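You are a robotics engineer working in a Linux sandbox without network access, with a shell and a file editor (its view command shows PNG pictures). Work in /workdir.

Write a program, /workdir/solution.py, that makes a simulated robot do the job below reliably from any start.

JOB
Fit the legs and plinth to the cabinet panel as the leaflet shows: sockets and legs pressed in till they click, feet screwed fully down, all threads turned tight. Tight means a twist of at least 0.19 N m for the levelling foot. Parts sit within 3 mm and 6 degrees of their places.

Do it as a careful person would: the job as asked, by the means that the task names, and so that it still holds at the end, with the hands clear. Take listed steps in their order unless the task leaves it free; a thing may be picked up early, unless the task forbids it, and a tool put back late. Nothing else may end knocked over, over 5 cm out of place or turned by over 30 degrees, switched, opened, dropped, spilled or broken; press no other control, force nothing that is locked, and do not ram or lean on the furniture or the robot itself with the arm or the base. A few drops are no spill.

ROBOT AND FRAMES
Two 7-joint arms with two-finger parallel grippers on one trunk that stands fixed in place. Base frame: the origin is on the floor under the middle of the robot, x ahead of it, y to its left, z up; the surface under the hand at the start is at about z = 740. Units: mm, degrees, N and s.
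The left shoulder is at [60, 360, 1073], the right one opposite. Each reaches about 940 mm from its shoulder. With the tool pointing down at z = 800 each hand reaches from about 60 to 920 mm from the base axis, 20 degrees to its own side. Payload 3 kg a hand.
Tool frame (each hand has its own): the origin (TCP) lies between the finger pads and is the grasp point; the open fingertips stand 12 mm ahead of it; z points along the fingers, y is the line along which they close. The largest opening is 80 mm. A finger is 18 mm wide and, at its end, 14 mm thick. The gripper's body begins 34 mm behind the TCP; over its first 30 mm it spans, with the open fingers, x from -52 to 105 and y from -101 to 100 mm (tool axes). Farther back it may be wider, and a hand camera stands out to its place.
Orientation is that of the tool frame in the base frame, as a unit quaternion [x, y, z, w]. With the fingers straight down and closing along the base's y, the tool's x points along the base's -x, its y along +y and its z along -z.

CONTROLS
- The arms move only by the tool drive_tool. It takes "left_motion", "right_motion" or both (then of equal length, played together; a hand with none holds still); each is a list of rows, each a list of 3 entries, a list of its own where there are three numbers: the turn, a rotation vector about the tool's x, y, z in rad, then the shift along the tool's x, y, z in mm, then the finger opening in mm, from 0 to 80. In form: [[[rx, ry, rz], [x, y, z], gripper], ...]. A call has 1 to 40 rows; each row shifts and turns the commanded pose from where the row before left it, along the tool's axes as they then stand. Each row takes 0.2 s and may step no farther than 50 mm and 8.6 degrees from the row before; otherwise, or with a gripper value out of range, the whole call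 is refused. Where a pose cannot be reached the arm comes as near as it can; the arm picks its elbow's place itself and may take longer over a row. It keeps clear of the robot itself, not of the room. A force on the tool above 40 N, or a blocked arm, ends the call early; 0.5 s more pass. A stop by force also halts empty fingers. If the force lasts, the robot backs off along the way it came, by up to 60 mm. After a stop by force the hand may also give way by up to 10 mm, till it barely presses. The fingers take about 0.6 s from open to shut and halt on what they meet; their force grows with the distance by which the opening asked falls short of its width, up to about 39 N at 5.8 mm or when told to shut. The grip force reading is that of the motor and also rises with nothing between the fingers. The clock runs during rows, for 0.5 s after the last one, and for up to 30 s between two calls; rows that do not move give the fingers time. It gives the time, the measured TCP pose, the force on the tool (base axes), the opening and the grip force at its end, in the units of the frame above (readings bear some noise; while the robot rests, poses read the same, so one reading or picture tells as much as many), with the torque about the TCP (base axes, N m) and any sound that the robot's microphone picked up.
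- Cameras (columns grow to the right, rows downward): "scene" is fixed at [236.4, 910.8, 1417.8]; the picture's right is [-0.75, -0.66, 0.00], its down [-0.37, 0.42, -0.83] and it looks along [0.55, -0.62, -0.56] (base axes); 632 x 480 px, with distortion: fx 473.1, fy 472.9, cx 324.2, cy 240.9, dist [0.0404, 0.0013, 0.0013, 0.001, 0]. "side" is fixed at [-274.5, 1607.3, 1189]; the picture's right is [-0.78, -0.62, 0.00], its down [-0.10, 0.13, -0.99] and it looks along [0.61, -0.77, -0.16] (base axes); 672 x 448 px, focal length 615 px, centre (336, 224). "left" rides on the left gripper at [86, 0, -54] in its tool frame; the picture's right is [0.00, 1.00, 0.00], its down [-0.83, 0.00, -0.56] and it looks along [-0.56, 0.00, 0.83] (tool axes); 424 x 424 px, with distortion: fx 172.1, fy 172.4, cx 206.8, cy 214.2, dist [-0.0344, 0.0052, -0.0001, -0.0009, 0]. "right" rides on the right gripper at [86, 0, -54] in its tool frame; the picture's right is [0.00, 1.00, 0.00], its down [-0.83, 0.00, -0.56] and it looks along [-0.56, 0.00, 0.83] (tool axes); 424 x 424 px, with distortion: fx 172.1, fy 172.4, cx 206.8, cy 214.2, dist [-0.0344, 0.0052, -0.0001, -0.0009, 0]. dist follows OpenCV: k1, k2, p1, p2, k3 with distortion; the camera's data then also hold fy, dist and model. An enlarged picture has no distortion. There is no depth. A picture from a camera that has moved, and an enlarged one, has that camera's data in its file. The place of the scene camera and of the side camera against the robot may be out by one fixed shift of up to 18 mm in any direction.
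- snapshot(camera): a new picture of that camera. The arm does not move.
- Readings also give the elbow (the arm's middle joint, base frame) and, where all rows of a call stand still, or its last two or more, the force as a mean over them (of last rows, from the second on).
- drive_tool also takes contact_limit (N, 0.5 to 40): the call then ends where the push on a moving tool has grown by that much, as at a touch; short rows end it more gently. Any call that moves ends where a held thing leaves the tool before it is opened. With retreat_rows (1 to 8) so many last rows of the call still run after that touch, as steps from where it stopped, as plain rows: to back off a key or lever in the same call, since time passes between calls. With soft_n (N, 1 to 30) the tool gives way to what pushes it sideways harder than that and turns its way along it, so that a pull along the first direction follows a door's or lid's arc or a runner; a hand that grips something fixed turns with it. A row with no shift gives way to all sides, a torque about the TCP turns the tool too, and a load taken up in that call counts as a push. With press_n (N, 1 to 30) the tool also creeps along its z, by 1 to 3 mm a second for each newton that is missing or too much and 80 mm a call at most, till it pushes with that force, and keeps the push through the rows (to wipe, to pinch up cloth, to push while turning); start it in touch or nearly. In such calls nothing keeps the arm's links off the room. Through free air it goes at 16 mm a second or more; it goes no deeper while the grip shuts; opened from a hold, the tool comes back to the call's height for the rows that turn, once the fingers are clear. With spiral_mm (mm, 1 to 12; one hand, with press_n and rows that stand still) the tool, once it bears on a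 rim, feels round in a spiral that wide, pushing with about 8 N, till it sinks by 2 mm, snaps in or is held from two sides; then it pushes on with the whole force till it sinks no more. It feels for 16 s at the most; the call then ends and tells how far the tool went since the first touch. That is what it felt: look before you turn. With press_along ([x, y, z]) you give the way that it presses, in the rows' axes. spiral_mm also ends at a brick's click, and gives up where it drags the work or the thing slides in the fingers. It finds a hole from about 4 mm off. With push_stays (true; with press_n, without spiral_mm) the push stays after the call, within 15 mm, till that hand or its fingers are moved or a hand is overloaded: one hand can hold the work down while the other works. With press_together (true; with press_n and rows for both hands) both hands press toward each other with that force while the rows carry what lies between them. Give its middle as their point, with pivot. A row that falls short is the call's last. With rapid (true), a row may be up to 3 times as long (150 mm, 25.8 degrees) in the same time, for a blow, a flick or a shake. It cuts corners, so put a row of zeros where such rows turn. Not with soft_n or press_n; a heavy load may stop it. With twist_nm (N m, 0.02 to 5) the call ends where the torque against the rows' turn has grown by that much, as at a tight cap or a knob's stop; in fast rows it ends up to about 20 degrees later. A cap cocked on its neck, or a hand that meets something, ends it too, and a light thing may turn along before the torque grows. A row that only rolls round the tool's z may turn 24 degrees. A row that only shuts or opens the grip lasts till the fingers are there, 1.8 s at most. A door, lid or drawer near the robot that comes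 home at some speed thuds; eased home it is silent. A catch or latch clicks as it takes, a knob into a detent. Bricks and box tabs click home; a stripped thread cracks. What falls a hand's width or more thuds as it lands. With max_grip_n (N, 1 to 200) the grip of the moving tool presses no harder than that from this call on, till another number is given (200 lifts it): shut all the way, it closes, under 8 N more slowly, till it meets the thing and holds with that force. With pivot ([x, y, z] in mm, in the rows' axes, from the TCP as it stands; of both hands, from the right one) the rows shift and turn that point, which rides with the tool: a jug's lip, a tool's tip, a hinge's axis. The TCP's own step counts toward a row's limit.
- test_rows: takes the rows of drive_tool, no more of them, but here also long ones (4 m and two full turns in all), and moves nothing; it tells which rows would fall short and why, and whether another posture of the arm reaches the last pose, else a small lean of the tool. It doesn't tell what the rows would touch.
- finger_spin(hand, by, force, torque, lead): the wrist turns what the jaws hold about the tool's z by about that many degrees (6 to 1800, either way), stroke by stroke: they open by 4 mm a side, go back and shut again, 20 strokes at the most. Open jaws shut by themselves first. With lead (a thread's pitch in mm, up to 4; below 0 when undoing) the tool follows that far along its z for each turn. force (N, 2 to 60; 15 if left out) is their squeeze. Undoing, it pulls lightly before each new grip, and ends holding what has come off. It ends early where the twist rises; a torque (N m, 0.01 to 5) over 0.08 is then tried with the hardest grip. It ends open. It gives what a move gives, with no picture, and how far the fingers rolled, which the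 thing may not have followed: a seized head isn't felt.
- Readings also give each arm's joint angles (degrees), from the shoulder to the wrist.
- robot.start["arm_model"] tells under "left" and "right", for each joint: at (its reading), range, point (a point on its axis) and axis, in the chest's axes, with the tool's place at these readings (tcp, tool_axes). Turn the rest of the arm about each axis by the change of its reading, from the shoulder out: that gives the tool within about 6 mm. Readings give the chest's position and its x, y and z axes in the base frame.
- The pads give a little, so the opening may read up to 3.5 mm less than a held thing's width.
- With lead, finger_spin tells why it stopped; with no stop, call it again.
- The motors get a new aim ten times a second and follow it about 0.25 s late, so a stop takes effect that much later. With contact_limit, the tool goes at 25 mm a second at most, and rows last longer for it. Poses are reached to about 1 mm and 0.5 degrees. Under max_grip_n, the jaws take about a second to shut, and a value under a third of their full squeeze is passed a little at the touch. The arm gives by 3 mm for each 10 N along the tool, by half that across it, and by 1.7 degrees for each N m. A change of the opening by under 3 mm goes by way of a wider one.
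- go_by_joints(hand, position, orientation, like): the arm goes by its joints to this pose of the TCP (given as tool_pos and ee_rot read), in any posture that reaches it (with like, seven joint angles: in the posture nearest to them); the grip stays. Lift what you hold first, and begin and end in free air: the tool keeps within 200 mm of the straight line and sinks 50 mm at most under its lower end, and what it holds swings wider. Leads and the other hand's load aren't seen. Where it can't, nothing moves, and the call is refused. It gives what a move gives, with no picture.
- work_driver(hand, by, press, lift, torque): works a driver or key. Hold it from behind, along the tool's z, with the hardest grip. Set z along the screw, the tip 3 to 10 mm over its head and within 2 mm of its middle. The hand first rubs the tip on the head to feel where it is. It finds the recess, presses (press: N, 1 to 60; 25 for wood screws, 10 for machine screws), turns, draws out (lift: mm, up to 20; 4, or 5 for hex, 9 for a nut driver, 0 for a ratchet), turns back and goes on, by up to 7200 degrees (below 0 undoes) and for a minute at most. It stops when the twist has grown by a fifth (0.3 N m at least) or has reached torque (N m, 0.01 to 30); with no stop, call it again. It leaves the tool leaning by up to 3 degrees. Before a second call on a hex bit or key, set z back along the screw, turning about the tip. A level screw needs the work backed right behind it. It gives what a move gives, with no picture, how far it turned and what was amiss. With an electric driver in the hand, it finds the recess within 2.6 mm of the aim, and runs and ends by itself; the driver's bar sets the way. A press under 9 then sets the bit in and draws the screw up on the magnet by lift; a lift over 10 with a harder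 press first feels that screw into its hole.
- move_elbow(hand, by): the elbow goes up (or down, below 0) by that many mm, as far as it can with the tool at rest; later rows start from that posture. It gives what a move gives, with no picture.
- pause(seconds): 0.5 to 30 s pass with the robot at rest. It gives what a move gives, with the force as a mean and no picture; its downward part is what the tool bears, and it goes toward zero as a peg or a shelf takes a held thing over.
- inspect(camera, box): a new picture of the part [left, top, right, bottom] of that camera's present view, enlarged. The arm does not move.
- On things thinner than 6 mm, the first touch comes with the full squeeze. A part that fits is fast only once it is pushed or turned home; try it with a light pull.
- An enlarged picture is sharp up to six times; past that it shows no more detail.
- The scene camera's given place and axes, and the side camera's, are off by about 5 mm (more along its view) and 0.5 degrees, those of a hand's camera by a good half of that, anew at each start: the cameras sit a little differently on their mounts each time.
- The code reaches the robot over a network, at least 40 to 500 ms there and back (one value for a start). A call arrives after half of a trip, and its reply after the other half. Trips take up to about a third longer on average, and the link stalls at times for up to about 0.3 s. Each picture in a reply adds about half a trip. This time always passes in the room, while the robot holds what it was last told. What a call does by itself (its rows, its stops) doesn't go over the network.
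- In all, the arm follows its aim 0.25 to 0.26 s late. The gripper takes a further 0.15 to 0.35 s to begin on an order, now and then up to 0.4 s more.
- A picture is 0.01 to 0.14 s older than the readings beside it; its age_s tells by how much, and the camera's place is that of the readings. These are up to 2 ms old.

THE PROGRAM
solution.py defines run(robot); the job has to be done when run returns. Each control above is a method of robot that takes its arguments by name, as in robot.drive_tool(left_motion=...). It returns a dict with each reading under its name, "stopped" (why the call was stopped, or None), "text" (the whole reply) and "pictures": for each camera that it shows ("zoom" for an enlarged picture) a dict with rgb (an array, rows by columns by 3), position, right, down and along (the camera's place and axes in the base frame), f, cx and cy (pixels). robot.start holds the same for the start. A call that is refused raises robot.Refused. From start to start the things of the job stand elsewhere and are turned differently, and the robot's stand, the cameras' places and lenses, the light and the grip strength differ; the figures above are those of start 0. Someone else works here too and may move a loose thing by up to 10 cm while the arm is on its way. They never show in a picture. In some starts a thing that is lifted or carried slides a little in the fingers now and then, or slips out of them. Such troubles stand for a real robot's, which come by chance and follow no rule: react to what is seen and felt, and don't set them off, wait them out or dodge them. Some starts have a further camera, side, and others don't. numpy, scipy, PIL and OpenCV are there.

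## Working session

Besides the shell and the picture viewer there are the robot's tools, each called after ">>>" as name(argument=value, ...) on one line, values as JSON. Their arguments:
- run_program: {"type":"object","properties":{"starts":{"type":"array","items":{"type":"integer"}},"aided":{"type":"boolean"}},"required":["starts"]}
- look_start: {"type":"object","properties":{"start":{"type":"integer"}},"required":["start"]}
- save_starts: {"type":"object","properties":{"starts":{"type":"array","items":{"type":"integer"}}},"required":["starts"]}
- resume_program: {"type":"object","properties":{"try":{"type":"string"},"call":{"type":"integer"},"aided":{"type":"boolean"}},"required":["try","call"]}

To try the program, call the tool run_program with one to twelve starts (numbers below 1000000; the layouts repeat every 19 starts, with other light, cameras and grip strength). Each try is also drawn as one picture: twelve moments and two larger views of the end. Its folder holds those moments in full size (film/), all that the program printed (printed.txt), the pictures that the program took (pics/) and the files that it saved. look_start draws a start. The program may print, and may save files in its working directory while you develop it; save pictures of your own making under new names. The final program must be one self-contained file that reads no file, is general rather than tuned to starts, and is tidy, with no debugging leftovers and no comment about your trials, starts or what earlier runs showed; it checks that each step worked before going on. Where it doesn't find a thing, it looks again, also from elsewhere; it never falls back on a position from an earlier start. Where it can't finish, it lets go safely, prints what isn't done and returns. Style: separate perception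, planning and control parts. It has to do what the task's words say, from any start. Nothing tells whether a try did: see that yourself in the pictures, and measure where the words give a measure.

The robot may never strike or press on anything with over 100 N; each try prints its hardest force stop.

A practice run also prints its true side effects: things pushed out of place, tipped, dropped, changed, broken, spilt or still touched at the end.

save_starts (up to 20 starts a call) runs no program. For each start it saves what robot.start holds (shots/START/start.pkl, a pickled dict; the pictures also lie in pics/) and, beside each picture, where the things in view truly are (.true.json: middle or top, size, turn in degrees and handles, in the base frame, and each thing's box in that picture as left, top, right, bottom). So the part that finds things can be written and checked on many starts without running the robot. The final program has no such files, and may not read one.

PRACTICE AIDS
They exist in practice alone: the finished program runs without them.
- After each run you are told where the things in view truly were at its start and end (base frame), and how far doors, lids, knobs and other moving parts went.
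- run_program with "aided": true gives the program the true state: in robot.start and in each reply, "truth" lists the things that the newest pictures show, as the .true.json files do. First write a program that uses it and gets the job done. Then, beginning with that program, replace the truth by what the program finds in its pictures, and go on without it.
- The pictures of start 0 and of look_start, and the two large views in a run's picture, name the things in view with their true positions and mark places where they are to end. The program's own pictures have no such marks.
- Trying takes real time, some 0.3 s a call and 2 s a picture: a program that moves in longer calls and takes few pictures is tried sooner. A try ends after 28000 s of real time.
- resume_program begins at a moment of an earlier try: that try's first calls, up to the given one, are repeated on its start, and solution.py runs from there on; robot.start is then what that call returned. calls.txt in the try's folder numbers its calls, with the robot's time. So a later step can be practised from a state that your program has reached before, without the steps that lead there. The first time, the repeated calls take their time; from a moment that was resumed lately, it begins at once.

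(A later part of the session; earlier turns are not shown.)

```bash
cd /workdir; cat dev/src/a_base.py
```

```text
"""Fit sockets, legs, clips, levelling feet and the plinth to the cabinet panel.

Lengths are in mm, angles in degrees, forces in N; places are in the robot's base frame.
"""
import functools
import itertools
from dataclasses import dataclass

import cv2
import numpy as np
from scipy import optimize
from scipy.spatial.transform import Rotation

UP = np.array([0.0, 0.0, 1.0])


class Failure(Exception):
    """A step that could not be done."""


# ======================================================================================
# Geometry
# ======================================================================================

def wrap(angle, period=360.0):
    return (angle + period / 2) % period - period / 2


def heading(yaw):
    return np.array([np.cos(np.radians(yaw)), np.sin(np.radians(yaw)), 0.0])


def bearing(vector):
    return float(np.degrees(np.arctan2(vector[1], vector[0])))


def turn(vector):
    """Rotation matrix of a rotation vector given in degrees."""
    return Rotation.from_rotvec(np.asarray(vector, float), degrees=True).as_matrix()


def apart(a, b):
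    """Horizontal distance of two points."""
    return float(np.hypot(a[0] - b[0], a[1] - b[1]))


class Pose:
    """A rigid frame: origin p, axes in the columns of R."""

    def __init__(self, p=(0, 0, 0), R=None):
        self.p = np.array(p, float)
        self.R = np.eye(3) if R is None else np.array(R, float)

    @staticmethod
    def level(p, yaw=0.0):
        return Pose(p, turn(UP * yaw))

    def __mul__(self, other):
        return Pose(self(other.p), self.R @ other.R)

    def __call__(self, points):
        return np.asarray(points, float) @ self.R.T + self.p

    def inverse(self):
        return Pose(-self.R.T @ self.p, self.R.T)

    def shifted(self, shift):
        return Pose(self.p + shift, self.R)

    def raised(self, height):
        return self.shifted(UP * height)

    def turned(self, vector):
        return Pose(self.p, turn(vector) @ self.R)

    def angle_to(self, other):
        return float(np.degrees(Rotation.from_matrix(self.R.T @ other.R).magnitude()))

    @property
    def yaw(self):
        return bearing(self.R[:, 0])

    @property
    def tilt(self):
        return float(np.degrees(np.arccos(np.clip(abs(self.R[2, 2]), 0, 1))))


class Box:
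    def __init__(self, low, high):
        self.low, self.high = np.array(low, float), np.array(high, float)

    def shifted(self, shift):
        return Box(self.low + shift, self.high + shift)

    def distance(self, points):
        gap = np.maximum(self.low - points, points - self.high)
        return np.linalg.norm(np.maximum(gap, 0), axis=-1) + np.minimum(gap.max(-1), 0)

    def hides(self, points, eye):
        way = eye - points
        way = np.where(abs(way) < 1e-9, 1e-9, way)
        a, b = (self.low + 0.1 - points) / way, (self.high - 0.1 - points) / way
        return np.maximum(np.minimum(a, b).max(1), 0) < np.minimum(np.maximum(a, b).min(1), 1)

    def edges(self, eye):
        corners = list(itertools.product(*zip(self.low, self.high)))
        return [np.array([a, b]) for a, b in itertools.combinations(corners, 2)
                if np.count_nonzero(np.subtract(a, b)) == 1]

    def surface(self, step):
        axes = [np.linspace(a, b, int(np.ceil((b - a) / step)) + 1) for a, b in zip(self.low, self.high)]
        points = np.stack(np.meshgrid(*axes), -1).reshape(-1, 3)
        return points[self.distance(points) > -1e-6]


class Cylinder:
    def __init__(self, radius, bottom, top, xy=(0, 0)):
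        self.radius, self.bottom, self.top = radius, bottom, top
        self.centre = np.array([*xy, 0], float)

    def shifted(self, shift):
        return Cylinder(self.radius, self.bottom + shift[2], self.top + shift[2], (self.centre + shift)[:2])

    def distance(self, points):
        q = points - self.centre
        gap = np.stack([np.hypot(q[..., 0], q[..., 1]) - self.radius,
                        np.maximum(self.bottom - q[..., 2], q[..., 2] - self.top)], -1)
        return np.linalg.norm(np.maximum(gap, 0), axis=-1) + np.minimum(gap.max(-1), 0)

    def hides(self, points, eye):
        q, way = points - self.centre, eye - points
        a = (way[:, :2] ** 2).sum(1) + 1e-9
        b = (q[:, :2] * way[:, :2]).sum(1)
        root = b * b - a * ((q[:, :2] ** 2).sum(1) - (self.radius - 0.2) ** 2)
        half = np.sqrt(np.maximum(root, 0))
        rise = np.where(abs(way[:, 2]) < 1e-9, 1e-9, way[:, 2])
        low, high = (self.bottom + 0.1 - q[:, 2]) / rise, (self.top - 0.1 - q[:, 2]) / rise
        enter = np.maximum(np.maximum((-b - half) / a, np.minimum(low, high)), 0)
        leave = np.minimum(np.minimum((-b + half) / a, np.maximum(low, high)), 1)
        return (root > 0) & (enter < leave)

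    def edges(self, eye):
        lines = [circle(self.radius, z) + self.centre for z in (self.bottom, self.top)]
        way = eye - self.centre
        if np.hypot(way[0], way[1]) > self.radius * 1.3:
            spread = np.degrees(np.arccos(self.radius / np.hypot(way[0], way[1])))
            for side in (-1, 1):
                flank = self.centre + self.radius * heading(bearing(way) + side * spread)
                lines.append(np.array([flank + UP * self.bottom, flank + UP * self.top]))
        return lines

    def surface(self, step):
        heights = np.linspace(self.bottom, self.top, int(np.ceil((self.top - self.bottom) / step)) + 1)
        count = int(np.ceil(2 * np.pi * self.radius / step)) + 3
        return np.vstack([circle(self.radius, z, count) for z in heights]) + self.centre


def circle(radius, z, count=48):
    angles = np.linspace(0, 2 * np.pi, count + 1)
    return np.stack([radius * np.cos(angles), radius * np.sin(angles), np.full(count + 1, float(z))], 1)


def rectangle(x, y, z):
    return np.array([[-x, -y, z], [x, -y, z], [x, y, z], [-x, y, z], [-x, -y, z]], float)


def block(x, y, bottom, top):
    return Box((-x, -y, bottom), (x, y, top))


class Shape:
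    """A part as solids and further edge lines, with the origin in the middle of its top."""

    def __init__(self, name, solids, lines=(), period=0.0):
        self.name, self.solids, self.lines, self.period = name, solids, list(lines), period
        self.points = np.vstack([solid.surface(15) for solid in solids] + self.lines)
        self.radius = float(np.hypot(self.points[:, 0], self.points[:, 1]).max())

    def distance(self, points):
        return np.min([solid.distance(points) for solid in self.solids], 0)

    def hides(self, points, eye):
        hidden = np.zeros(len(points), bool)
        for solid in self.solids:
            hidden |= solid.hides(points, eye)
        return hidden

    def surface(self, step):
        return np.vstack([solid.surface(step) for solid in self.solids])

    def outline(self, eye, step):
        """Points and directions along the edges that can be seen from eye."""
        points, tangents = [], []
        for line in self.lines + [edge for solid in self.solids for edge in solid.edges(eye)]:
            pieces = np.diff(line, axis=0)
            lengths = np.linalg.norm(pieces, axis=1)
            ends = np.cumsum(lengths)
            count = max(1, int(ends[-1] / step))
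            along = (np.arange(count) + 0.5) * ends[-1] / count
            piece = np.searchsorted(ends, along)
            direction = pieces[piece] / lengths[piece, None]
            points.append(line[piece + 1] - direction * (ends[piece] - along)[:, None])
            tangents.append(direction)
        points, tangents = np.vstack(points), np.vstack(tangents)
        seen = ~self.hides(points, eye)
        return points[seen], tangents[seen]


# ======================================================================================
# The kit
# ======================================================================================

TABLE = 740.0
PANEL_THICKNESS = 18.0
PEG_SPACING = 16.0
STATIONS = np.array([[-105.0, -80, 0], [105, -80, 0], [-105, 62, 0], [105, 62, 0]])
HOLES = np.array([station + [side * PEG_SPACING, 0, 0] for station in STATIONS for side in (-1, 1)])

PANEL = Shape("panel", [block(150, 120, -PANEL_THICKNESS, 0)], period=360)
HOLE = Shape("hole", [], [circle(5.05, 0)])
HOLE_PAIR = Shape("hole pair", [], [circle(5.25, 0) + [side * PEG_SPACING, 0, 0] for side in (-1, 1)], period=180)
SOCKET = Shape("socket", [block(17, 17, -25, 0), block(26.5, 26.5, -29.5, -25.2)], [rectangle(12.8, 12.8, 0)], period=90)
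LEG = Shape("leg", [Cylinder(10.8, -30, -3), Cylinder(16, -103, -30.5)], [circle(8.3, 0)])
CLIP = Shape("clip", [Cylinder(20.3, -18, 0), Box((20, -1.8, -18), (34.6, 1.8, 0)),
                      Box((34.6, -9.5, -18), (36.5, 9.5, 0))], [circle(17.2, 0)], period=360)
FOOT = Shape("foot", [Cylinder(26.3, -10.5, 0), Cylinder(15.5, -44, -10.5)])
BRACKETS = [Box((x - 12.2, 6, -114), (x + 12.2, 12, -89)) for x in (-105, 105)]
PLINTH = Shape("plinth", [block(150, 6, -140, 0)] + BRACKETS, period=360)
PLINTH_OFFSET = 105.0
CLIP_REACH = 36.5


@dataclass(frozen=True)
class Spec:
    """How a part is handled. Heights are those of its top; depth is that of the grasp below the top."""
    length: float
    lying: float
    seated: float
    depth: float
    width: float
    opening: float
    hover: float


SPECS = {
    SOCKET: Spec(length=41, lying=48, seated=30.2, depth=1, width=33, opening=56, hover=70),
    LEG: Spec(length=123, lying=128, seated=133, depth=12, width=21, opening=44, hover=75),
    CLIP: Spec(length=18, lying=18, seated=48, depth=-4, width=40.5, opening=60, hover=50),
    FOOT: Spec(length=44, lying=44, seated=149.5, depth=6, width=53, opening=74, hover=50),
    PLINTH: Spec(length=140, lying=146, seated=140, depth=16, width=11.5, opening=50, hover=30),
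}
```

```bash
cd /workdir; cat dev/src/e_job.py
```

```text
# ======================================================================================
# The job
# ======================================================================================

PARKING = {"left": (430, 560, 1080), "right": (420, -520, 1080)}
LOOKOUTS = {"left": [(660, 520, 1020), (760, 380, 1020), (680, 200, 1020)],
            "right": [(660, -20, 1020), (740, -120, 1020), (620, -130, 1020)]}
CALIBRATION_VIEWS = {"left": [(70, 230, -15), (0, 200, 15), (-80, 210, 0), (-160, 210, 0)],
                     "right": [(20, 210, 0), (85, 200, 15), (150, 210, 0)]}
SEARCH_AREA = (540, -300), (1000, 780)
KIT = {SOCKET: 4, LEG: 4, CLIP: 2, FOOT: 4}
PLINTH_STATIONS = (2, 3)
NUDGES = [np.zeros(3)] + [heading(angle) * 1.3 for angle in (0, 180, 90, 270)]
THREAD_PITCH, FOOT_TORQUE = 3.0, 0.28
PAD_TWIST = 3.0
ATTEMPTS = 3


class Missing(Failure):
    """A part is not where it was last seen."""


class Job:
    def __init__(self, robot):
        self.left, self.right = Arm(robot, "left"), Arm(robot, "right")
        self.bench = Bench()

    # ---- getting about

    def go(self, arm, goal, *ignored):
        things = self.bench.obstacles(*ignored)
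        arm.move(*plan_route(arm.reach, arm.aim, goal, arm.width, arm.load, things), step=32 if arm.load else 45)

    def park(self, arm):
        if apart(arm.aim.p, PARKING[arm.side]) > 20:
            self.go(arm, tool_pose(PARKING[arm.side], *((0,) if arm.load is None else attitude(arm.aim))))

    def travel(self, arm, goal, *ignored):
        self.park(self.right if arm is self.left else self.left)
        self.go(arm, goal, *ignored)

    def rise(self, arm, height):
        arm.move(arm.reach.pulled_in(arm.aim.raised(height)), step=15)

    def release(self, arm, opening, height):
        """Open the fingers and draw them back along the tool."""
        arm.load = None
        arm.grip(opening)
        arm.move(arm.aim.shifted(-arm.aim.R[:, 2] * height), step=15)

    # ---- looking

    def close_up(self, arm, shape, pose, margin=8.0):
        """An enlarged view of a part, knowing what stands in front of it."""
        view = arm.look(np.vstack([pose(shape.points) + heading(yaw) * margin for yaw in (45, 135, 225, 315)]))
        things = self.bench.obstacles(*self.bench.racks)
        if arm.load:
            things.append(Thing(arm.load.shape, arm.pose * arm.load.pose))
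        view.screens += [(thing.shape, thing.pose) for thing in things
                         if thing.shape is not PANEL and not (thing.shape is shape and np.linalg.norm(thing.pose.p - pose.p) < 20)]
        return view

    def tour(self, arm, poses):
        views = []
        for pose in poses:
            self.travel(arm, pose)
            views.append(arm.look())
        return views

    def touch_panel(self):
        """Take the panel's height by touch."""
        arm, panel = self.left, self.bench.panel
        tool = tool_pose(panel.p + UP * FINGERTIP, 0)
        arm.opening = 0.0
        self.travel(arm, tool.raised(40))
        arm.move(tool.raised(12))
        if arm.feel(tool.raised(-12), 5) < 2:
            raise Failure("the panel is not under the fingers")
        self.bench.panel = panel.raised(arm.pose.p[2] - tool.p[2])
        self.rise(arm, 20)
        arm.opening = 80.0

    def calibrate_camera(self, arm, panel_doubt):
        views = self.tour(arm, [viewpoint(arm.reach, self.bench.panel.p, *view) for view in CALIBRATION_VIEWS[arm.side]])
        panel = find_panel(views[-1:], self.bench.panel.p - 300, self.bench.panel.p + 300, self.bench.panel.p[2])
        if panel is None or apart(panel.p, self.bench.panel.p) < 15:
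            panel = self.bench.panel
        for reach in (14, 3):
            sightings = sight_holes(panel, views, reach)
            if len(sightings) < 12:
                raise Failure("the panel's holes do not show clearly")
            mount, panel, error = calibrate(panel, sightings, panel_doubt)
            for view in views:
                view.camera = view.given * mount
        if error > 0.6:
            raise Failure("the views of the panel do not agree")
        arm.mount, self.bench.panel = mount, panel

    def survey(self):
        """Find the panel, check both cameras against its holes, and find the parts."""
        views = self.look_around(self.left)
        self.bench.panel = find_panel(views, *SEARCH_AREA, TABLE + PANEL_THICKNESS)
        if self.bench.panel is None:
            raise Failure("the panel is not in sight")
        self.touch_panel()
        self.calibrate_camera(self.left, 20)
        self.calibrate_camera(self.right, 0.2)
        for view in views:
            view.camera = view.given * self.left.mount
        self.take_stock(views, self.look_around(self.right))
        self.bench.racks = racks_under(self.bench.loose, self.bench.table)
        align_with_racks(self.bench)

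    def survey_again(self):
        """Find everything anew that may have moved."""
        self.find_panel_again(120, 40)
        self.take_stock(self.look_around(self.left), self.look_around(self.right))
        align_with_racks(self.bench)

    def look_around(self, arm):
        return self.tour(arm, [tool_pose(place, 0) for place in LOOKOUTS[arm.side]])

    def take_stock(self, left_views, right_views):
        bench, views = self.bench, left_views + right_views
        in_use = [shape for shape, _ in bench.fitted] + [arm.load.shape for arm in (self.left, self.right) if arm.load]
        wanted = {shape: count - in_use.count(shape) for shape, count in KIT.items() if count > in_use.count(shape)}
        found = find_parts({shape: bench.table + SPECS[shape].lying for shape in wanted}, views, *SEARCH_AREA)
        loose = []
        for shape, count in wanted.items():
            poses = [pose for other, pose in found if other is shape and not bench.on_panel(pose.p)][:count]
            loose += [Thing(shape, pose) for pose in poses]
            if len(poses) < count:
                raise Failure(f"only {len(poses)} of {count} parts '{shape.name}' are in sight")
        if PLINTH not in in_use:
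            plinth = find_plinth(right_views, (580, -440), (900, 0), bench.table + SPECS[PLINTH].lying)
            if plinth is None:
                raise Failure("the plinth is not in sight")
            loose.append(Thing(PLINTH, refine(PLINTH, plinth, right_views, (5, 5, 5, 0, 0, 2), (6, 4, 3, 2))[0]))
        bench.loose = loose

    def find_panel_again(self, reach, spin):
        bench = self.bench
        views = self.tour(self.left, [viewpoint(self.left.reach, bench.panel.p, 0, 330)])
        pose, quality = locate(bench.assembly_shape(), bench.panel, views, reach, spin)
        if quality < 0.3:
            raise Failure("the panel is not where it was left")
        bench.panel = pose

    def sight(self, arm, shape, guess, spin=0.0, reach=7.0):
        pose, quality = locate(shape, guess, [self.close_up(arm, shape, guess)], reach, spin)
        if quality < 0.3:
            raise Missing(f"the {shape.name} is not where it was expected")
        return pose

    def check_load(self, arm):
        load = arm.load
        guess = arm.pose * load.pose
        pose, quality = locate_held(load.shape, guess, arm.look(guess(load.shape.points * 1.1)))
        if quality < 0.25:
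            raise Failure(f"the {load.shape.name} does not show in the fingers")
        load.pose = arm.pose.inverse() * pose

    # ---- loose parts

    def grasp_for(self, arm, thing, final=True, ignored=()):
        things = self.bench.obstacles(thing, *ignored, *self.bench.racks)
        return plan_grasp(arm.reach, thing, things, self.bench.table, final)

    def close_on(self, arm, shape, grasp):
        """Bring the fingers round a part and shut them; gives the tool's pose at that moment."""
        spec, back = SPECS[shape], -grasp.R[:, 2]
        arm.move(grasp.shifted(back * (spec.depth + 28)), step=20)
        arm.home_in(grasp.shifted(back * (spec.depth + 17)), 1.8)
        if arm.feel(grasp, 6, step=5) > 3.5:
            raise Missing(f"the fingers met something above the {shape.name}")
        tool = arm.pose
        arm.grip(0)
        if abs(arm.width - spec.width) > 3.5:
            raise Missing(f"the fingers did not close on the {shape.name}")
        return tool

    def pick(self, arm, thing, final=True):
        if arm.load:
            self.put_back(arm)
        spec = SPECS[thing.shape]
        grasp = self.grasp_for(arm, thing, final)
        if grasp is None:
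            raise Failure(f"there is no room to grasp the {thing.shape.name}")
        arm.opening = spec.opening
        self.travel(arm, approach_of(grasp, thing))
        seen = self.sight(arm, thing.shape, thing.pose, {CLIP: 12, SOCKET: 4, PLINTH: 2}.get(thing.shape, 0))
        if thing.shape is PLINTH:
            seen = seen * Pose(((seen.inverse() * thing.pose).p[0], 0, 0))
        grasp, thing.pose = seen * thing.pose.inverse() * grasp, seen
        place = self.close_on(arm, thing.shape, grasp).inverse() * thing.pose
        self.bench.loose.remove(thing)
        arm.load, arm.source = Thing(thing.shape, between_pads(thing.shape, place)), thing.pose
        self.rise(arm, 35)

    def set_down(self, arm, tool):
        load = arm.load
        self.travel(arm, tool.raised(45))
        arm.close_in(tool, (32, 25))
        if arm.feel(tool.raised(-7), 3, step=1.5) < 1:
            raise Failure(f"there is nothing under the {load.shape.name}")
        rest = arm.pose * load.pose
        self.bench.loose.append(Thing(load.shape, Pose.level((*rest.p[:2], (tool * load.pose).p[2]), rest.yaw)))
        self.release(arm, SPECS[load.shape].opening, SPECS[load.shape].depth + 40)

    def plinth(self):
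        return next(thing for thing in self.bench.loose if thing.shape is PLINTH)

    def plinth_is_aside(self):
        return apart(self.plinth().pose.p, self.bench.racks[-1].pose.p) > 110

    def move_plinth_aside(self):
        plinth = self.plinth()
        self.pick(self.right, plinth)
        edge = min(thing.pose.p[1] for thing in self.bench.loose + self.bench.racks)
        spot = Pose.level((plinth.pose.p[0], edge - 150, self.bench.table + SPECS[PLINTH].length), plinth.pose.yaw)
        self.set_down(self.right, spot * self.right.load.pose.inverse())

    def put_back(self, arm):
        self.set_down(arm, arm.source * arm.load.pose.inverse())

    def plan_relay(self, thing, reserved):
        """The arm that can take the part and the level pose at which it can leave it, or None."""
        for arm, final in ((self.left, True), (self.right, False), (self.left, False)):
            grasp = self.grasp_for(arm, thing, final)
            spot = grasp and plan_spot(arm.reach, grasp, self.left.reach, thing, self.bench, reserved)
            if spot:
                return arm, final, spot
        return None

    def relay(self, thing, reserved=()):
        """Put a loose part where the left hand can take it upright."""
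        plan = self.plan_relay(thing, reserved)
        if plan is None and not self.plinth_is_aside():
            self.move_plinth_aside()
            plan = self.plan_relay(thing, reserved)
        if plan is None:
            raise Failure(f"the {thing.shape.name} cannot be brought within reach")
        arm, final, spot = plan
        self.pick(arm, thing, final)
        self.set_down(arm, spot * arm.load.pose.inverse())

    def fetch(self, shape):
        """Have a part of this shape in the left hand."""
        arm = self.left
        if arm.load and arm.load.shape is not shape:
            self.put_back(arm)
        for _ in range(3):
            if arm.load:
                return
            things = sorted((thing for thing in self.bench.loose if thing.shape is shape),
                            key=lambda thing: apart(thing.pose.p, arm.reach.shoulder))
            ready = next((thing for thing in things if self.grasp_for(arm, thing)), None)
            if ready:
                self.pick(arm, ready)
            elif any(self.grasp_for(arm, thing, ignored=[self.plinth()]) for thing in things):
                self.move_plinth_aside()
            else:
                self.relay(things[0])
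        if not arm.load:
            raise Failure(f"no {shape.name} could be fetched")

    # ---- fitting

    def sight_station(self, base, station):
        """Look at the holes or the part at this station and correct the panel's place by it."""
        bench = self.bench
        guess = bench.panel * Pose(STATIONS[station]) if base is HOLE_PAIR else bench.seat(base, station)
        bench.panel = bench.panel.shifted(self.sight(self.left, base, guess).p - guess.p)

    def line_up(self, shape, station, base, drop):
        """Hold the load above its base on the panel, look at both, and give the tool pose that seats it."""
        arm, bench = self.left, self.bench
        seat = bench.seat(shape, station)
        tool = tool_for(arm.reach, seat, arm.load)
        if tool is None:
            raise Failure(f"the place of the {shape.name} is out of reach")
        turned = seat.inverse() * tool * arm.load.pose
        self.travel(arm, arm.reach.pulled_in(tool.raised(drop + SPECS[shape].hover)))
        self.check_load(arm)
        self.sight_station(base, station)
        return bench.seat(shape, station) * turned * arm.load.pose.inverse()

    def enter(self, tool, drop, slack):
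        """Lower the load the last drop mm, to within slack of tool, feeling about if it lands on the rim."""
        arm = self.left
        arm.close_in(tool, (drop + 22, drop + 12, drop + 6))
        arm.heard = ""
        for nudge in NUDGES:
            arm.settle(tool.shifted(nudge).raised(drop + 3), 0.25)
            if arm.feel(tool.shifted(nudge), 7) > slack:
                arm.press(11)
            if arm.pose.p[2] - tool.p[2] < slack:
                return
            arm.move(Pose(arm.pose.p + UP * 4, arm.aim.R))
        self.rise(arm, drop + 20)
        raise Failure(f"the {arm.load.shape.name} did not go in")

    def click_in(self, shape, station, base, drop):
        """Push a part in; gives whether it clicked at its proper depth."""
        arm, bench = self.left, self.bench
        self.fetch(shape)
        tool = self.line_up(shape, station, base, drop)
        self.enter(tool, drop, 8.5)
        arm.press(26)
        arm.relax()
        bench.panel = bench.panel.shifted((arm.pose.p - tool.p) * [1, 1, 0])
        bench.mark_fitted(shape, station)
        home = "snap" in arm.heard and abs(arm.pose.p[2] - tool.p[2]) < 2
        self.release(arm, SPECS[shape].opening, SPECS[shape].depth + 24)
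        return home

    def press_home(self, shape, station, force, opening=0.0):
        """Push on a fitted part with the fingertips; their height then tells whether it is home."""
        arm = self.left
        top = self.bench.seat(shape, station)
        tool = tool_pose(top.p + UP * FINGERTIP, top.yaw + 90 * round((attitude(arm.aim)[0] - top.yaw) / 90))
        if apart(arm.aim.p, tool.p) > 10 or arm.aim.p[2] > tool.p[2] + 25:
            tool = tool_pose(tool.p, top.yaw + 180)
            self.travel(arm, tool.raised(40))
        arm.move(tool.raised(14))
        arm.grip(opening)
        arm.feel(tool.raised(-3 - force / 1.6), force, step=2.0)
        excess = arm.pose.p[2] - tool.p[2]
        self.rise(arm, 45)
        if abs(excess) > 1.8:
            raise Failure(f"the {shape.name} stands {excess:.1f} mm too high")

    def fit_socket(self, station):
        if (SOCKET, station) not in self.bench.fitted:
            self.click_in(SOCKET, station, HOLE_PAIR, 11)
        self.press_home(SOCKET, station, 25, opening=12)

    def fit_first_socket(self):
        """Fit the socket by which the panel can be pulled to where both hands can work on it."""
        drag = plan_drag(self.left.reach, self.bench, [station for _, station in self.bench.fitted] or range(4))
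        if drag is None:
            raise Failure("the panel is out of reach")
        self.fit_socket(drag.station)

    def move_panel(self):
        arm, bench = self.left, self.bench
        drag = plan_drag(arm.reach, bench, [station for _, station in bench.fitted])
        if drag is None:
            raise Failure("the panel is out of reach")
        for thing in drag.blockers:
            self.relay(thing, [Thing(PANEL, pose) for pose in drag.path[::4] + drag.path[-1:]])
        arm.opening = SPECS[SOCKET].opening
        self.travel(arm, (bench.panel * drag.handle).raised(50))
        self.sight_station(SOCKET, drag.station)
        self.close_on(arm, SOCKET, bench.panel * drag.handle)
        path = panel_path(bench.panel, drag.path[-1], drag.pivot_x)
        twist = np.clip(wrap(path[-1].yaw - bench.panel.yaw) / 4, -PAD_TWIST, PAD_TWIST)
        arm.move(*[(pose * drag.handle).turned(UP * twist) for pose in path], rest=0)
        bench.panel = drag.path[-1]
        self.release(arm, SPECS[SOCKET].opening, 45)
        self.find_panel_again(20, 6)

    def fit_leg(self, station):
        if (LEG, station) in self.bench.fitted or not self.click_in(LEG, station, SOCKET, 20):
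            self.press_home(LEG, station, 20)
        else:
            self.rise(self.left, 20)

    def sight_clip(self, station):
        arm, seat = self.left, self.bench.seat(CLIP, station)
        self.travel(arm, viewpoint(arm.reach, seat.p, seat.yaw + 180, 210, 10))
        return self.sight(arm, CLIP, seat, 12)

    def fit_clip(self, station):
        arm = self.left
        if (CLIP, station) not in self.bench.fitted:
            self.fetch(CLIP)
            free_fall = SPECS[LEG].seated - SPECS[CLIP].seated - 35
            tool = self.line_up(CLIP, station, LEG, free_fall + 53).raised(free_fall)
            arm.move(tool.raised(60), step=20)
            self.enter(tool, 23, 4)
            self.release(arm, 50, 60)
            self.bench.mark_fitted(CLIP, station)
        self.sight_clip(station)

    def fit_foot(self, station):
        arm = self.left
        if (FOOT, station) not in self.bench.fitted:
            self.fetch(FOOT)
            tool = self.line_up(FOOT, station, LEG, 28)
            self.enter(tool.raised(8), 20, 10)
            for _ in range(4):
                if arm.screw(1800, FOOT_TORQUE, THREAD_PITCH):
                    break
            self.release(arm, 80, 30)
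            self.bench.mark_fitted(FOOT, station)
        self.press_home(FOOT, station, 5)

    def plinth_seat(self):
        """The plinth's seat as the heads of the two clips give it."""
        heads = [self.sight_clip(station)([CLIP_REACH, 0, 0]) for station in PLINTH_STATIONS]
        middle = Pose.level((heads[0] + heads[1]) / 2, bearing(heads[0] - heads[1]))
        return middle * Pose((0, -6.5, SPECS[PLINTH].seated - SPECS[CLIP].seated))

    def watch_plinth(self, guess):
        """The plinth's pose as the left camera sees it from across the panel."""
        view = self.close_up(self.left, PLINTH, guess)
        view.screens.append((HAND_SHAPE, self.right.pose))
        pose, quality = locate_board(guess, view)
        if quality < 0.3:
            raise Failure("the plinth does not show where it should be")
        if self.right.load:
            self.right.load.pose = self.right.pose.inverse() * pose
        return pose

    def fit_plinth(self):
        """Bring the plinth down beside the feet, lay it against the clips' heads, and slide it down on them."""
        arm = self.right
        seat = self.plinth_seat()
        along, inward = seat.R[:, 0], seat.R[:, 1]
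        if not arm.load:
            self.pick(arm, self.plinth())
        self.travel(arm, seat.shifted(-inward * 35).raised(30) * arm.load.pose.inverse())
        self.go(self.left, viewpoint(self.left.reach, seat.p - UP * 70, bearing(-inward), 240, 30))
        self.watch_plinth(arm.pose * arm.load.pose)
        for nudge in (0, 1.3, -1.3):
            for gap, gain in ((15, 0.5), (9, 0.5), (5, 0.35)):
                arm.settle(seat.shifted(-inward * gap).raised(30) * arm.load.pose.inverse(), gain)
            self.watch_plinth(arm.pose * arm.load.pose)
            tool = seat.shifted(along * nudge + inward) * arm.load.pose.inverse()
            arm.settle(tool.raised(28), 0)
            arm.feel(tool.raised(-2), 6)
            if is_seated(self.watch_plinth(arm.pose * arm.load.pose), seat):
                arm.move(Pose(arm.pose.p - inward * 0.5, arm.aim.R))
                self.release(arm, 30, 50)
                self.bench.mark_fitted(PLINTH, 0)
                return
            arm.move(tool.raised(32), step=5)
        arm.move(tool.shifted(-inward * 35).raised(32), step=10)
        raise Failure("the plinth did not slide onto the clips")

    # ---- the whole

    def steps(self):
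        yield "finding the parts", self.survey
        yield "the first socket", self.fit_first_socket
        yield "moving the panel", self.move_panel
        for name, fit, stations in (("socket", self.fit_socket, range(4)), ("leg", self.fit_leg, (2, 0, 3, 1)),
                                    ("clip", self.fit_clip, PLINTH_STATIONS), ("foot", self.fit_foot, (2, 0, 3, 1))):
            for station in stations:
                yield f"{name} {station + 1}", functools.partial(fit, station)
        yield "the plinth", self.fit_plinth

    def withdraw(self):
        """Lift both hands clear, the empty ones open."""
        for arm in (self.left, self.right):
            if arm.aim.p[2] < 1000:
                if not arm.load and arm.opening == 0 and arm.width > 3:
                    arm.grip(min(80.0, arm.width + 12))
                self.rise(arm, min(120, 1000 - arm.aim.p[2]))

    def attempt(self, name, step):
        """Do a step; after a trouble, draw back, look at everything again and repeat it."""
        for count in range(1, ATTEMPTS + 1):
            try:
                if count > 1:
                    self.withdraw()
                    if step != self.survey:
                        self.survey_again()
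                return step()
            except Failure as trouble:
                print(f"{name}: {trouble}")
                if count == ATTEMPTS:
                    raise

    def finish(self):
        """Put back what is still held and take both hands away."""
        self.withdraw()
        for arm in (self.left, self.right):
            if arm.load:
                self.put_back(arm)
            self.park(arm)


def run(robot):
    job = Job(robot)
    for name, step in job.steps():
        job.attempt(name, step)
    job.finish()
```

```bash
cd /workdir; cat dev/src/b_perc.py
```

```text
# ======================================================================================
# Perception
# ======================================================================================

def fingers(width):
    """What the fingers and the palm hide from the hand's camera, in the tool frame."""
    half = width / 2
    solids = [Box((-60, -110, -90), (36, 110, -32))]
    for side in (-1, 1):
        for reach, thick, back, front in ((11, 17, -14, 14), (15, 34, -36, -8)):
            inner, outer = sorted((side * (half - 1.5), side * (half + thick)))
            solids.append(Box((-reach, inner, back), (reach, outer, front)))
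    return Shape("fingers", solids)


class View:
    """One picture of a hand's camera; mount corrects the camera's given place."""

    def __init__(self, picture, tool, width, mount=None):
        self.rgb = np.asarray(picture["rgb"], np.float32)
        u, _, v = np.linalg.svd(np.array([picture["right"], picture["down"], picture["along"]], float).T)
        self.given = Pose(picture["position"], u @ v)
        self.camera = self.given * (mount or Pose())
        self.focal = np.array([picture["f"], picture.get("fy", picture["f"])], float)
        self.centre = np.array([picture["cx"], picture["cy"]], float)
        self.dist = np.array(picture.get("dist", np.zeros(5)), float)
        self.screens = [(fingers(width), tool)]
        self.light = self.rgb.mean(2)
        self.linear = cv2.GaussianBlur((self.rgb / 255) ** 2.2, (0, 0), 0.8)
        self.warmth = np.log((self.rgb[..., 0] + 10) / (self.rgb[..., 2] + 10))
        self._fields = {}

    def project(self, points, camera=None):
        q = (camera or self.camera).inverse()(points)
        depth = np.maximum(q[..., 2], 1e-3)
        x, y = np.clip(q[..., 0] / depth, -2.5, 2.5), np.clip(q[..., 1] / depth, -2.5, 2.5)
        k1, k2, p1, p2, k3 = self.dist
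        r = x * x + y * y
        gain = 1 + r * (k1 + r * (k2 + r * k3))
        return np.stack([x * gain + 2 * p1 * x * y + p2 * (r + 2 * x * x),
                         y * gain + p1 * (r + 2 * y * y) + 2 * p2 * x * y], -1) * self.focal + self.centre

    def pixel_size(self, point):
        return max(self.camera.inverse()(point)[2], 20.0) / self.focal[0]

    def sees(self, points, margin=3):
        flat = points.reshape(-1, 3)
        pixels = self.project(flat)
        seen = ((pixels > margin) & (pixels < np.array(self.light.shape[::-1]) - 1 - margin)).all(1)
        for shape, pose in self.screens:
            local = pose.inverse()
            seen[seen] = ~shape.hides(local(flat[seen]), local(self.camera.p))
        return seen.reshape(points.shape[:-1])

    def grain(self, blur):
        """Edge strength and direction of every pixel, as a vector of twice the edge's angle."""
        blur = round(max(blur, 0.7), 1)
        if blur not in self._fields:
            xx = yy = xy = 0.0
            for channel in (np.log(self.light + 20), self.warmth * 0.7):
                gy, gx = np.gradient(cv2.GaussianBlur(channel, (0, 0), blur) * blur)
                xx, yy, xy = xx + gx * gx, yy + gy * gy, xy + gx * gy
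            size = np.sqrt(xx + yy) + 1e-6
            self._fields[blur] = np.dstack([xx - yy, 2 * xy]) / (size * (size + 0.04))[..., None]
        return self._fields[blur]


def sample(image, pixels):
    pixels = pixels.astype(np.float32)
    return cv2.remap(image, pixels[..., 0], pixels[..., 1], cv2.INTER_LINEAR)


def project_outline(shape, pose, view, step):
    """The part's visible edge points (its own frame), their pixels and the normals there."""
    points, tangents = shape.outline(pose.inverse()(view.camera.p), step)
    seen = view.sees(pose(points))
    points, tangents = points[seen], tangents[seen]
    pixels = view.project(pose(points))
    along = view.project(pose(points + tangents)) - pixels
    length = np.linalg.norm(along, axis=1)
    keep = length > 0.15 / view.pixel_size(pose.p)
    return points[keep], pixels[keep], along[keep, ::-1] * [-1, 1] / length[keep, None]


def search(shape, pose, views, shifts, yaws, step):
    """The pose, among those shifted and turned so, whose outline lies best on the pictures' edges."""
    best, best_score = pose, -np.inf
    for yaw in yaws:
        turned = pose.turned(UP * yaw)
        total, count = np.zeros(len(shifts)), 1
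        for view in views:
            points, _, normals = project_outline(shape, turned, view, max(2.0, 2 * step))
            if len(points):
                pixels = view.project(turned(points)[None] + shifts[:, None])
                grain = sample(view.grain(0.55 * step / view.pixel_size(pose.p)), pixels)
                total += (grain[..., 0] @ (normals[:, 0] ** 2 - normals[:, 1] ** 2)
                          + grain[..., 1] @ (2 * normals[:, 0] * normals[:, 1]))
                count += len(points)
        if total.max() / count > best_score:
            best, best_score = turned.shifted(shifts[total.argmax()]), total.max() / count
    return best, best_score


def nearest_edges(view, pixels, normals, reach):
    """Offset (pixels, along the normal) and weight of the clearest edge near each pixel."""
    steps = np.arange(-np.ceil(reach) - 2, np.ceil(reach) + 2.01, 0.5)
    line = pixels[:, None] + steps[None, :, None] * normals[:, None]
    profile = sum(sample(view.linear, line + side * normals[:, None, ::-1] * [-1, 1]) for side in (-1, 0, 1)) / 3
    slope = np.linalg.norm(profile[:, 2:] - profile[:, :-2], axis=2)
    slope /= np.linalg.norm(profile, axis=2).mean(1, keepdims=True) + 0.025
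    left, middle, right, steps = slope[:, :-2], slope[:, 1:-1], slope[:, 2:], steps[2:-2]
    peak = (middle >= left) & (middle > right) & (abs(steps) <= reach)
    choice = (peak * np.sqrt(middle) * np.exp(-(steps / reach) ** 2)).argmax(1)
    rows = np.arange(len(pixels))
    a, b, c = left[rows, choice], middle[rows, choice], right[rows, choice]
    offset = steps[choice] + 0.25 * (a - c) / np.minimum(a - 2 * b + c, -1e-9) * peak[rows, choice]
    return offset, peak[rows, choice] * b * b / (b * b + 0.05 ** 2)


def refine(shape, pose, views, freedom, reaches=(1.5, 1.0, 0.6, 0.6)):
    """Pull the outline onto the edges. freedom: expected errors of x, y, z and of the turns about them."""
    freedom = np.array(freedom, float)
    start, change, quality = pose, np.zeros(6), 0.0
    for reach in reaches:
        rows, offsets, weights, scales = [], [], [], []
        for view in views:
            size = view.pixel_size(pose.p)
            points, pixels, normals = project_outline(shape, pose, view, max(1.0, 2 * size))
            if len(points) == 0:
                continue
            offset, weight = nearest_edges(view, pixels, normals, max(reach / size, 1.5))
            moves = [pose.shifted(axis * 0.1) for axis in np.eye(3)] + [pose.turned(axis * 0.1) for axis in np.eye(3)]
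            rows.append(np.stack([((view.project(m(points)) - pixels) * normals).sum(1) * 10 for m in moves], 1))
            offsets.append(offset)
            weights.append(weight)
            scales.append(np.full(len(points), max(0.5 * reach / size, 0.8)))
        if not rows:
            return pose, 0.0
        rows, offsets, weights, scales = np.vstack(rows) * freedom, *map(np.concatenate, (offsets, weights, scales))
        step = np.zeros(6)
        for _ in range(5):
            agreement = weights / (1 + ((offsets - rows @ step) / scales) ** 2) ** 2
            weighted = rows * (agreement / scales ** 2 * 0.3)[:, None]
            step = np.linalg.solve(weighted.T @ rows + np.eye(6), weighted.T @ offsets - change)
        change += step
        pose = start.shifted((change * freedom)[:3]).turned((change * freedom)[3:])
        quality = float(agreement.mean())
    return pose, quality


def steps(reach, step):
    return np.arange(-np.ceil(reach / step), np.ceil(reach / step) + 1) * step


def grid(reach, step):
    return np.stack(np.meshgrid(steps(reach, step), steps(reach, step), [0.0]), -1).reshape(-1, 3)


def locate(shape, guess, views, reach=6.0, spin=0.0):
    """Pose and quality (0 to 1) of a level part within reach mm and spin degrees of the guess."""
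    pose, step, freedom = guess, max(1.0, reach / 12), (3, 3, 0, 0, 0, 5 if spin else 0)
    while step > 0.4:
        yaw_step = np.degrees(1.5 * step / shape.radius)
        pose, _ = search(shape, pose, views, grid(reach, step), steps(spin, yaw_step), max(step, 0.7))
        reach, spin, step = 1.5 * step, min(spin, 1.2 * yaw_step), step / 2
    return refine(shape, pose, views, freedom)


def locate_held(shape, guess, view):
    """Pose and quality of a part in the fingers, which may have slid or swung a little."""
    pose, _ = search(shape, guess, [view], grid(2, 0.5), (0,), 0.7)
    return refine(shape, pose, [view], (1.5, 1.5, 0.6, 1, 1, 2 if shape.period else 0))


def locate_board(guess, view):
    """Pose and quality of the plinth, which may have slid or swung in its own plane."""
    shifts = grid(8, 1)[:, [0, 2, 1]] @ guess.R.T
    pose, _ = search(PLINTH, guess, [view], shifts, (0,), 1.0)
    return refine(PLINTH, pose, [view], (3, 0, 3, 0, 3, 0), (4, 2.5, 1.5, 1, 1))


def is_seated(pose, seat):
    return np.linalg.norm(pose.p - seat.p) < 3 and pose.angle_to(seat) < 1.5


class Plan:
    """A level grid over the table, onto which pictures are laid."""

    def __init__(self, low, high, step):
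        self.step = step
        self.xy = np.stack(np.meshgrid(np.arange(low[0], high[0], step), np.arange(low[1], high[1], step),
                                       indexing="ij"), -1)

    def lay(self, view, image, z):
        points = np.dstack([self.xy, np.full(self.xy.shape[:2], z)])
        return sample(image, view.project(points)), view.sees(points)

    def ring(self, image, inner, outer):
        radius = np.hypot(*np.meshgrid(steps(outer, self.step), steps(outer, self.step)))
        kernel = ((radius >= inner) & (radius <= outer)).astype(np.float32)
        return cv2.filter2D(image.astype(np.float32), -1, kernel / kernel.sum())

    def peaks(self, score, floor, spacing, most):
        score, found = score.copy(), []
        while len(found) < most and score.max() > floor:
            xy = self.xy.reshape(-1, 2)[score.argmax()]
            found.append(xy)
            score[np.linalg.norm(self.xy - xy, axis=2) < spacing] = floor
        return found


def find_panel(views, low, high, top):
    """The panel by its pattern of holes; the yellow tape tells its front from its back."""
    plan = Plan(low, high, 1.5)
    total, count = 0.0, 0.5
    for view in views:
        light, seen = plan.lay(view, np.log(view.light + 10), top)
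        around = cv2.morphologyEx(light, cv2.MORPH_OPEN, np.ones((3, 3)))
        rim = np.min([np.roll(around, np.round(heading(a)[:2] * 6.5).astype(int), (0, 1))
                      for a in range(0, 360, 45)], 0)
        total, count = total + np.clip(rim - plan.ring(light, 0, 3), 0, 1) * seen, count + seen
    spots = np.array(plan.peaks(total / count, 0.15, 12, 30)).reshape(-1, 2)
    best, best_score = None, 4.0
    for (a, b), (i, j) in itertools.product(itertools.permutations(spots, 2), ((0, 3), (4, 7), (0, 4), (3, 7))):
        if abs(apart(a, b) - apart(HOLES[i], HOLES[j])) < 7:
            pose = Pose.level((*(a + b) / 2, top), bearing(b - a) - bearing(HOLES[j] - HOLES[i]))
            pose = pose * Pose(-(HOLES[i] + HOLES[j]) / 2)
            gaps = np.linalg.norm(pose(HOLES)[:, None, :2] - spots, axis=2).min(1)
            score = np.exp(-(gaps / 6) ** 2).sum()
            if score > best_score:
                best, best_score = pose, score
    if best is None:
        return None
    flipped = best * Pose.level((0, STATIONS[0, 1] + STATIONS[2, 1], 0), 180)
    return max((best, flipped), key=lambda pose: tape_contrast(pose, views))


def tape_contrast(panel, views):
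    strips = np.array([[(u, v, 0) for u in np.linspace(-140, 140, 29)] for v in (112.0, 92.0)])
    contrasts = [0.0]
    for view in views:
        colour = sample(view.rgb, view.project(panel(strips)))
        yellow = np.log(colour + 10) @ [-1, 2, -1]
        contrasts += list((yellow[0] - yellow[1])[view.sees(panel(strips)).all(0)])
    return float(np.median(contrasts))


def sight_holes(panel, views, reach):
    """(view, hole, pixel) for every hole that shows clearly."""
    sightings = []
    for view, station in itertools.product(views, STATIONS):
        if not view.sees(panel(station + rectangle(PEG_SPACING + 7, 7, 0))).all():
            continue
        pair, _ = locate(HOLE_PAIR, panel * Pose(station), [view], reach)
        for offset in np.array([[-PEG_SPACING, 0, 0], [PEG_SPACING, 0, 0]]):
            hole, quality = refine(HOLE, pair * Pose(offset), [view], (3, 3, 0, 0, 0, 0))
            if quality > 0.4:
                sightings.append((view, station + offset, view.project(hole.p)))
    return sightings


def calibrate(panel, sightings, panel_doubt):
    """How the camera really sits on the hand, the panel's pose, and the error left (mm)."""
    def unpack(x):
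        return Pose(x[:3], turn(x[3:6])), panel.shifted(x[6:9]).turned(UP * x[9])

    def misses(x):
        mount, pose = unpack(x)
        return np.array([(view.project(pose(hole), view.given * mount) - pixel) * view.pixel_size(pose(hole))
                         for view, hole, pixel in sightings])

    spread = np.r_[4, 4, 4, 0.5, 0.5, 0.5, panel_doubt, panel_doubt, 0.1, panel_doubt / 2]
    x = optimize.least_squares(lambda x: np.r_[misses(x).ravel() / 0.2, x / spread], np.zeros(10), loss="soft_l1").x
    return (*unpack(x), float(np.median(np.linalg.norm(misses(x), axis=1))))


SIGNATURES = {
    SOCKET: (-25, (0, 24), [(39, 46)]),
    LEG: (0, (0, 8), [(15, 22)]),
    CLIP: (0, (16.5, 21), [(0, 12), (25, 30)]),
    FOOT: (0, (0, 22), [(30, 36)]),
}


def grey_spots(shape, top, views, low, high):
    """Places where the pictures agree on a grey patch of the part's size against the warm wood."""
    level, patch, surrounds = SIGNATURES[shape]
    plan = Plan(np.subtract(low, 50), np.add(high, 50), 2.0)
    total, count = 0.0, 0.5
    for view in views:
        warmth, seen = plan.lay(view, view.warmth, top + level)
        contrast = np.min([plan.ring(warmth, *ring) for ring in surrounds], 0) - plan.ring(warmth, *patch)
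        seen = plan.ring(seen, *surrounds[-1]) > 0.97
        total, count = total + np.tanh(contrast / 0.25) * seen, count + seen
    inside = ((plan.xy >= low) & (plan.xy <= high)).all(2)
    return plan.peaks(total / count * inside, 0.1, 25, 12)


def find_parts(tops, views, low, high):
    """(shape, pose) of the parts between low and high, the clearest first; tops gives each shape's height."""
    candidates = []
    for shape, top in tops.items():
        for xy in grey_spots(shape, top, views, low, high):
            pose = Pose((*xy, top))
            near = sorted((view for view in views if view.sees(pose(circle(25, 0, 8))).all()),
                          key=lambda view: apart(view.camera.p, xy))[:3]
            if shape.period:
                pose, _ = search(shape, pose, near, grid(4, 2), np.arange(0, shape.period, 8.0), 2.0)
            scores = []
            for view in near:
                single, _ = search(shape, pose, [view], grid(7, 1), (0,), 1.0)
                scores.append(search(shape, single, [view], grid(1, 0.5), (-4, 0, 4) if shape.period else (0,), 1.0))
            if scores:
                fit = Pose(np.mean([found.p for found, _ in scores], 0), pose.R)
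                candidates.append((shape, fit, sum(score for _, score in scores) / (len(scores) + 0.3)))
    parts = []
    for shape, pose, quality in sorted(candidates, key=lambda candidate: -candidate[2]):
        if quality > 0.26 and all(apart(pose.p, other.p) > 35 for _, other in parts):
            parts.append((shape, pose))
    return parts


def find_plinth(views, low, high, top):
    """The upright plinth by its green face; its y axis points to the side that bears the brackets."""
    face = [(x, 6, z) for x in (-140, -60, 0, 60, 140) for z in (-8, -50, -132)]
    around = ([(x, 6, z) for x in (-162, 162) for z in (-10, -70, -130)]
              + [(x, y, z) for x in (-130, 0, 130) for y, z in ((-4, 0), (19, -146))])
    signs = np.r_[np.ones(len(face)), -np.ones(len(around))]
    plan = Plan(low, high, 8.0)
    places = np.dstack([plan.xy, np.full(plan.xy.shape[:2], top)]).reshape(-1, 1, 3)
    greens = [cv2.GaussianBlur(np.clip(np.log((v.rgb[..., 1] + 10) / (v.rgb[..., 0] + 10)) / 0.08 + 0.3, 0, 1), (0, 0), 2)
              for v in views]
    best, best_score = None, 0.4 * len(face)
    for yaw in range(-180, 180, 6):
        pose = Pose.level((0, 0, 0), yaw)
        score = np.zeros(len(places))
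        for view, green in zip(views, greens):
            facing = (view.camera.p - places[:, 0]) @ pose.R[:, 1] > 30
            if facing.any():
                score[facing] += sample(green, view.project(places[facing] + pose(face + around))) @ signs
        if score.max() > best_score:
            best, best_score = pose.shifted(places[score.argmax(), 0]), score.max()
    if best is None:
        return None
    pose, _ = locate(PLINTH, best, views, 12, 8)
    spots = np.array([[(x, 9, z) for x in (-112, -98, 98, 112)] for z in (-98, -65)], float)
    shades = [sample(view.light, view.project(pose(spots))) for view in views
              if pose.inverse()(view.camera.p)[1] > 80]
    darker = [bracket / board for shade in shades for bracket, board in shade.T if bracket * board > 0]
    return pose.turned(UP * 180) if darker and np.median(darker) > 0.85 else pose
```

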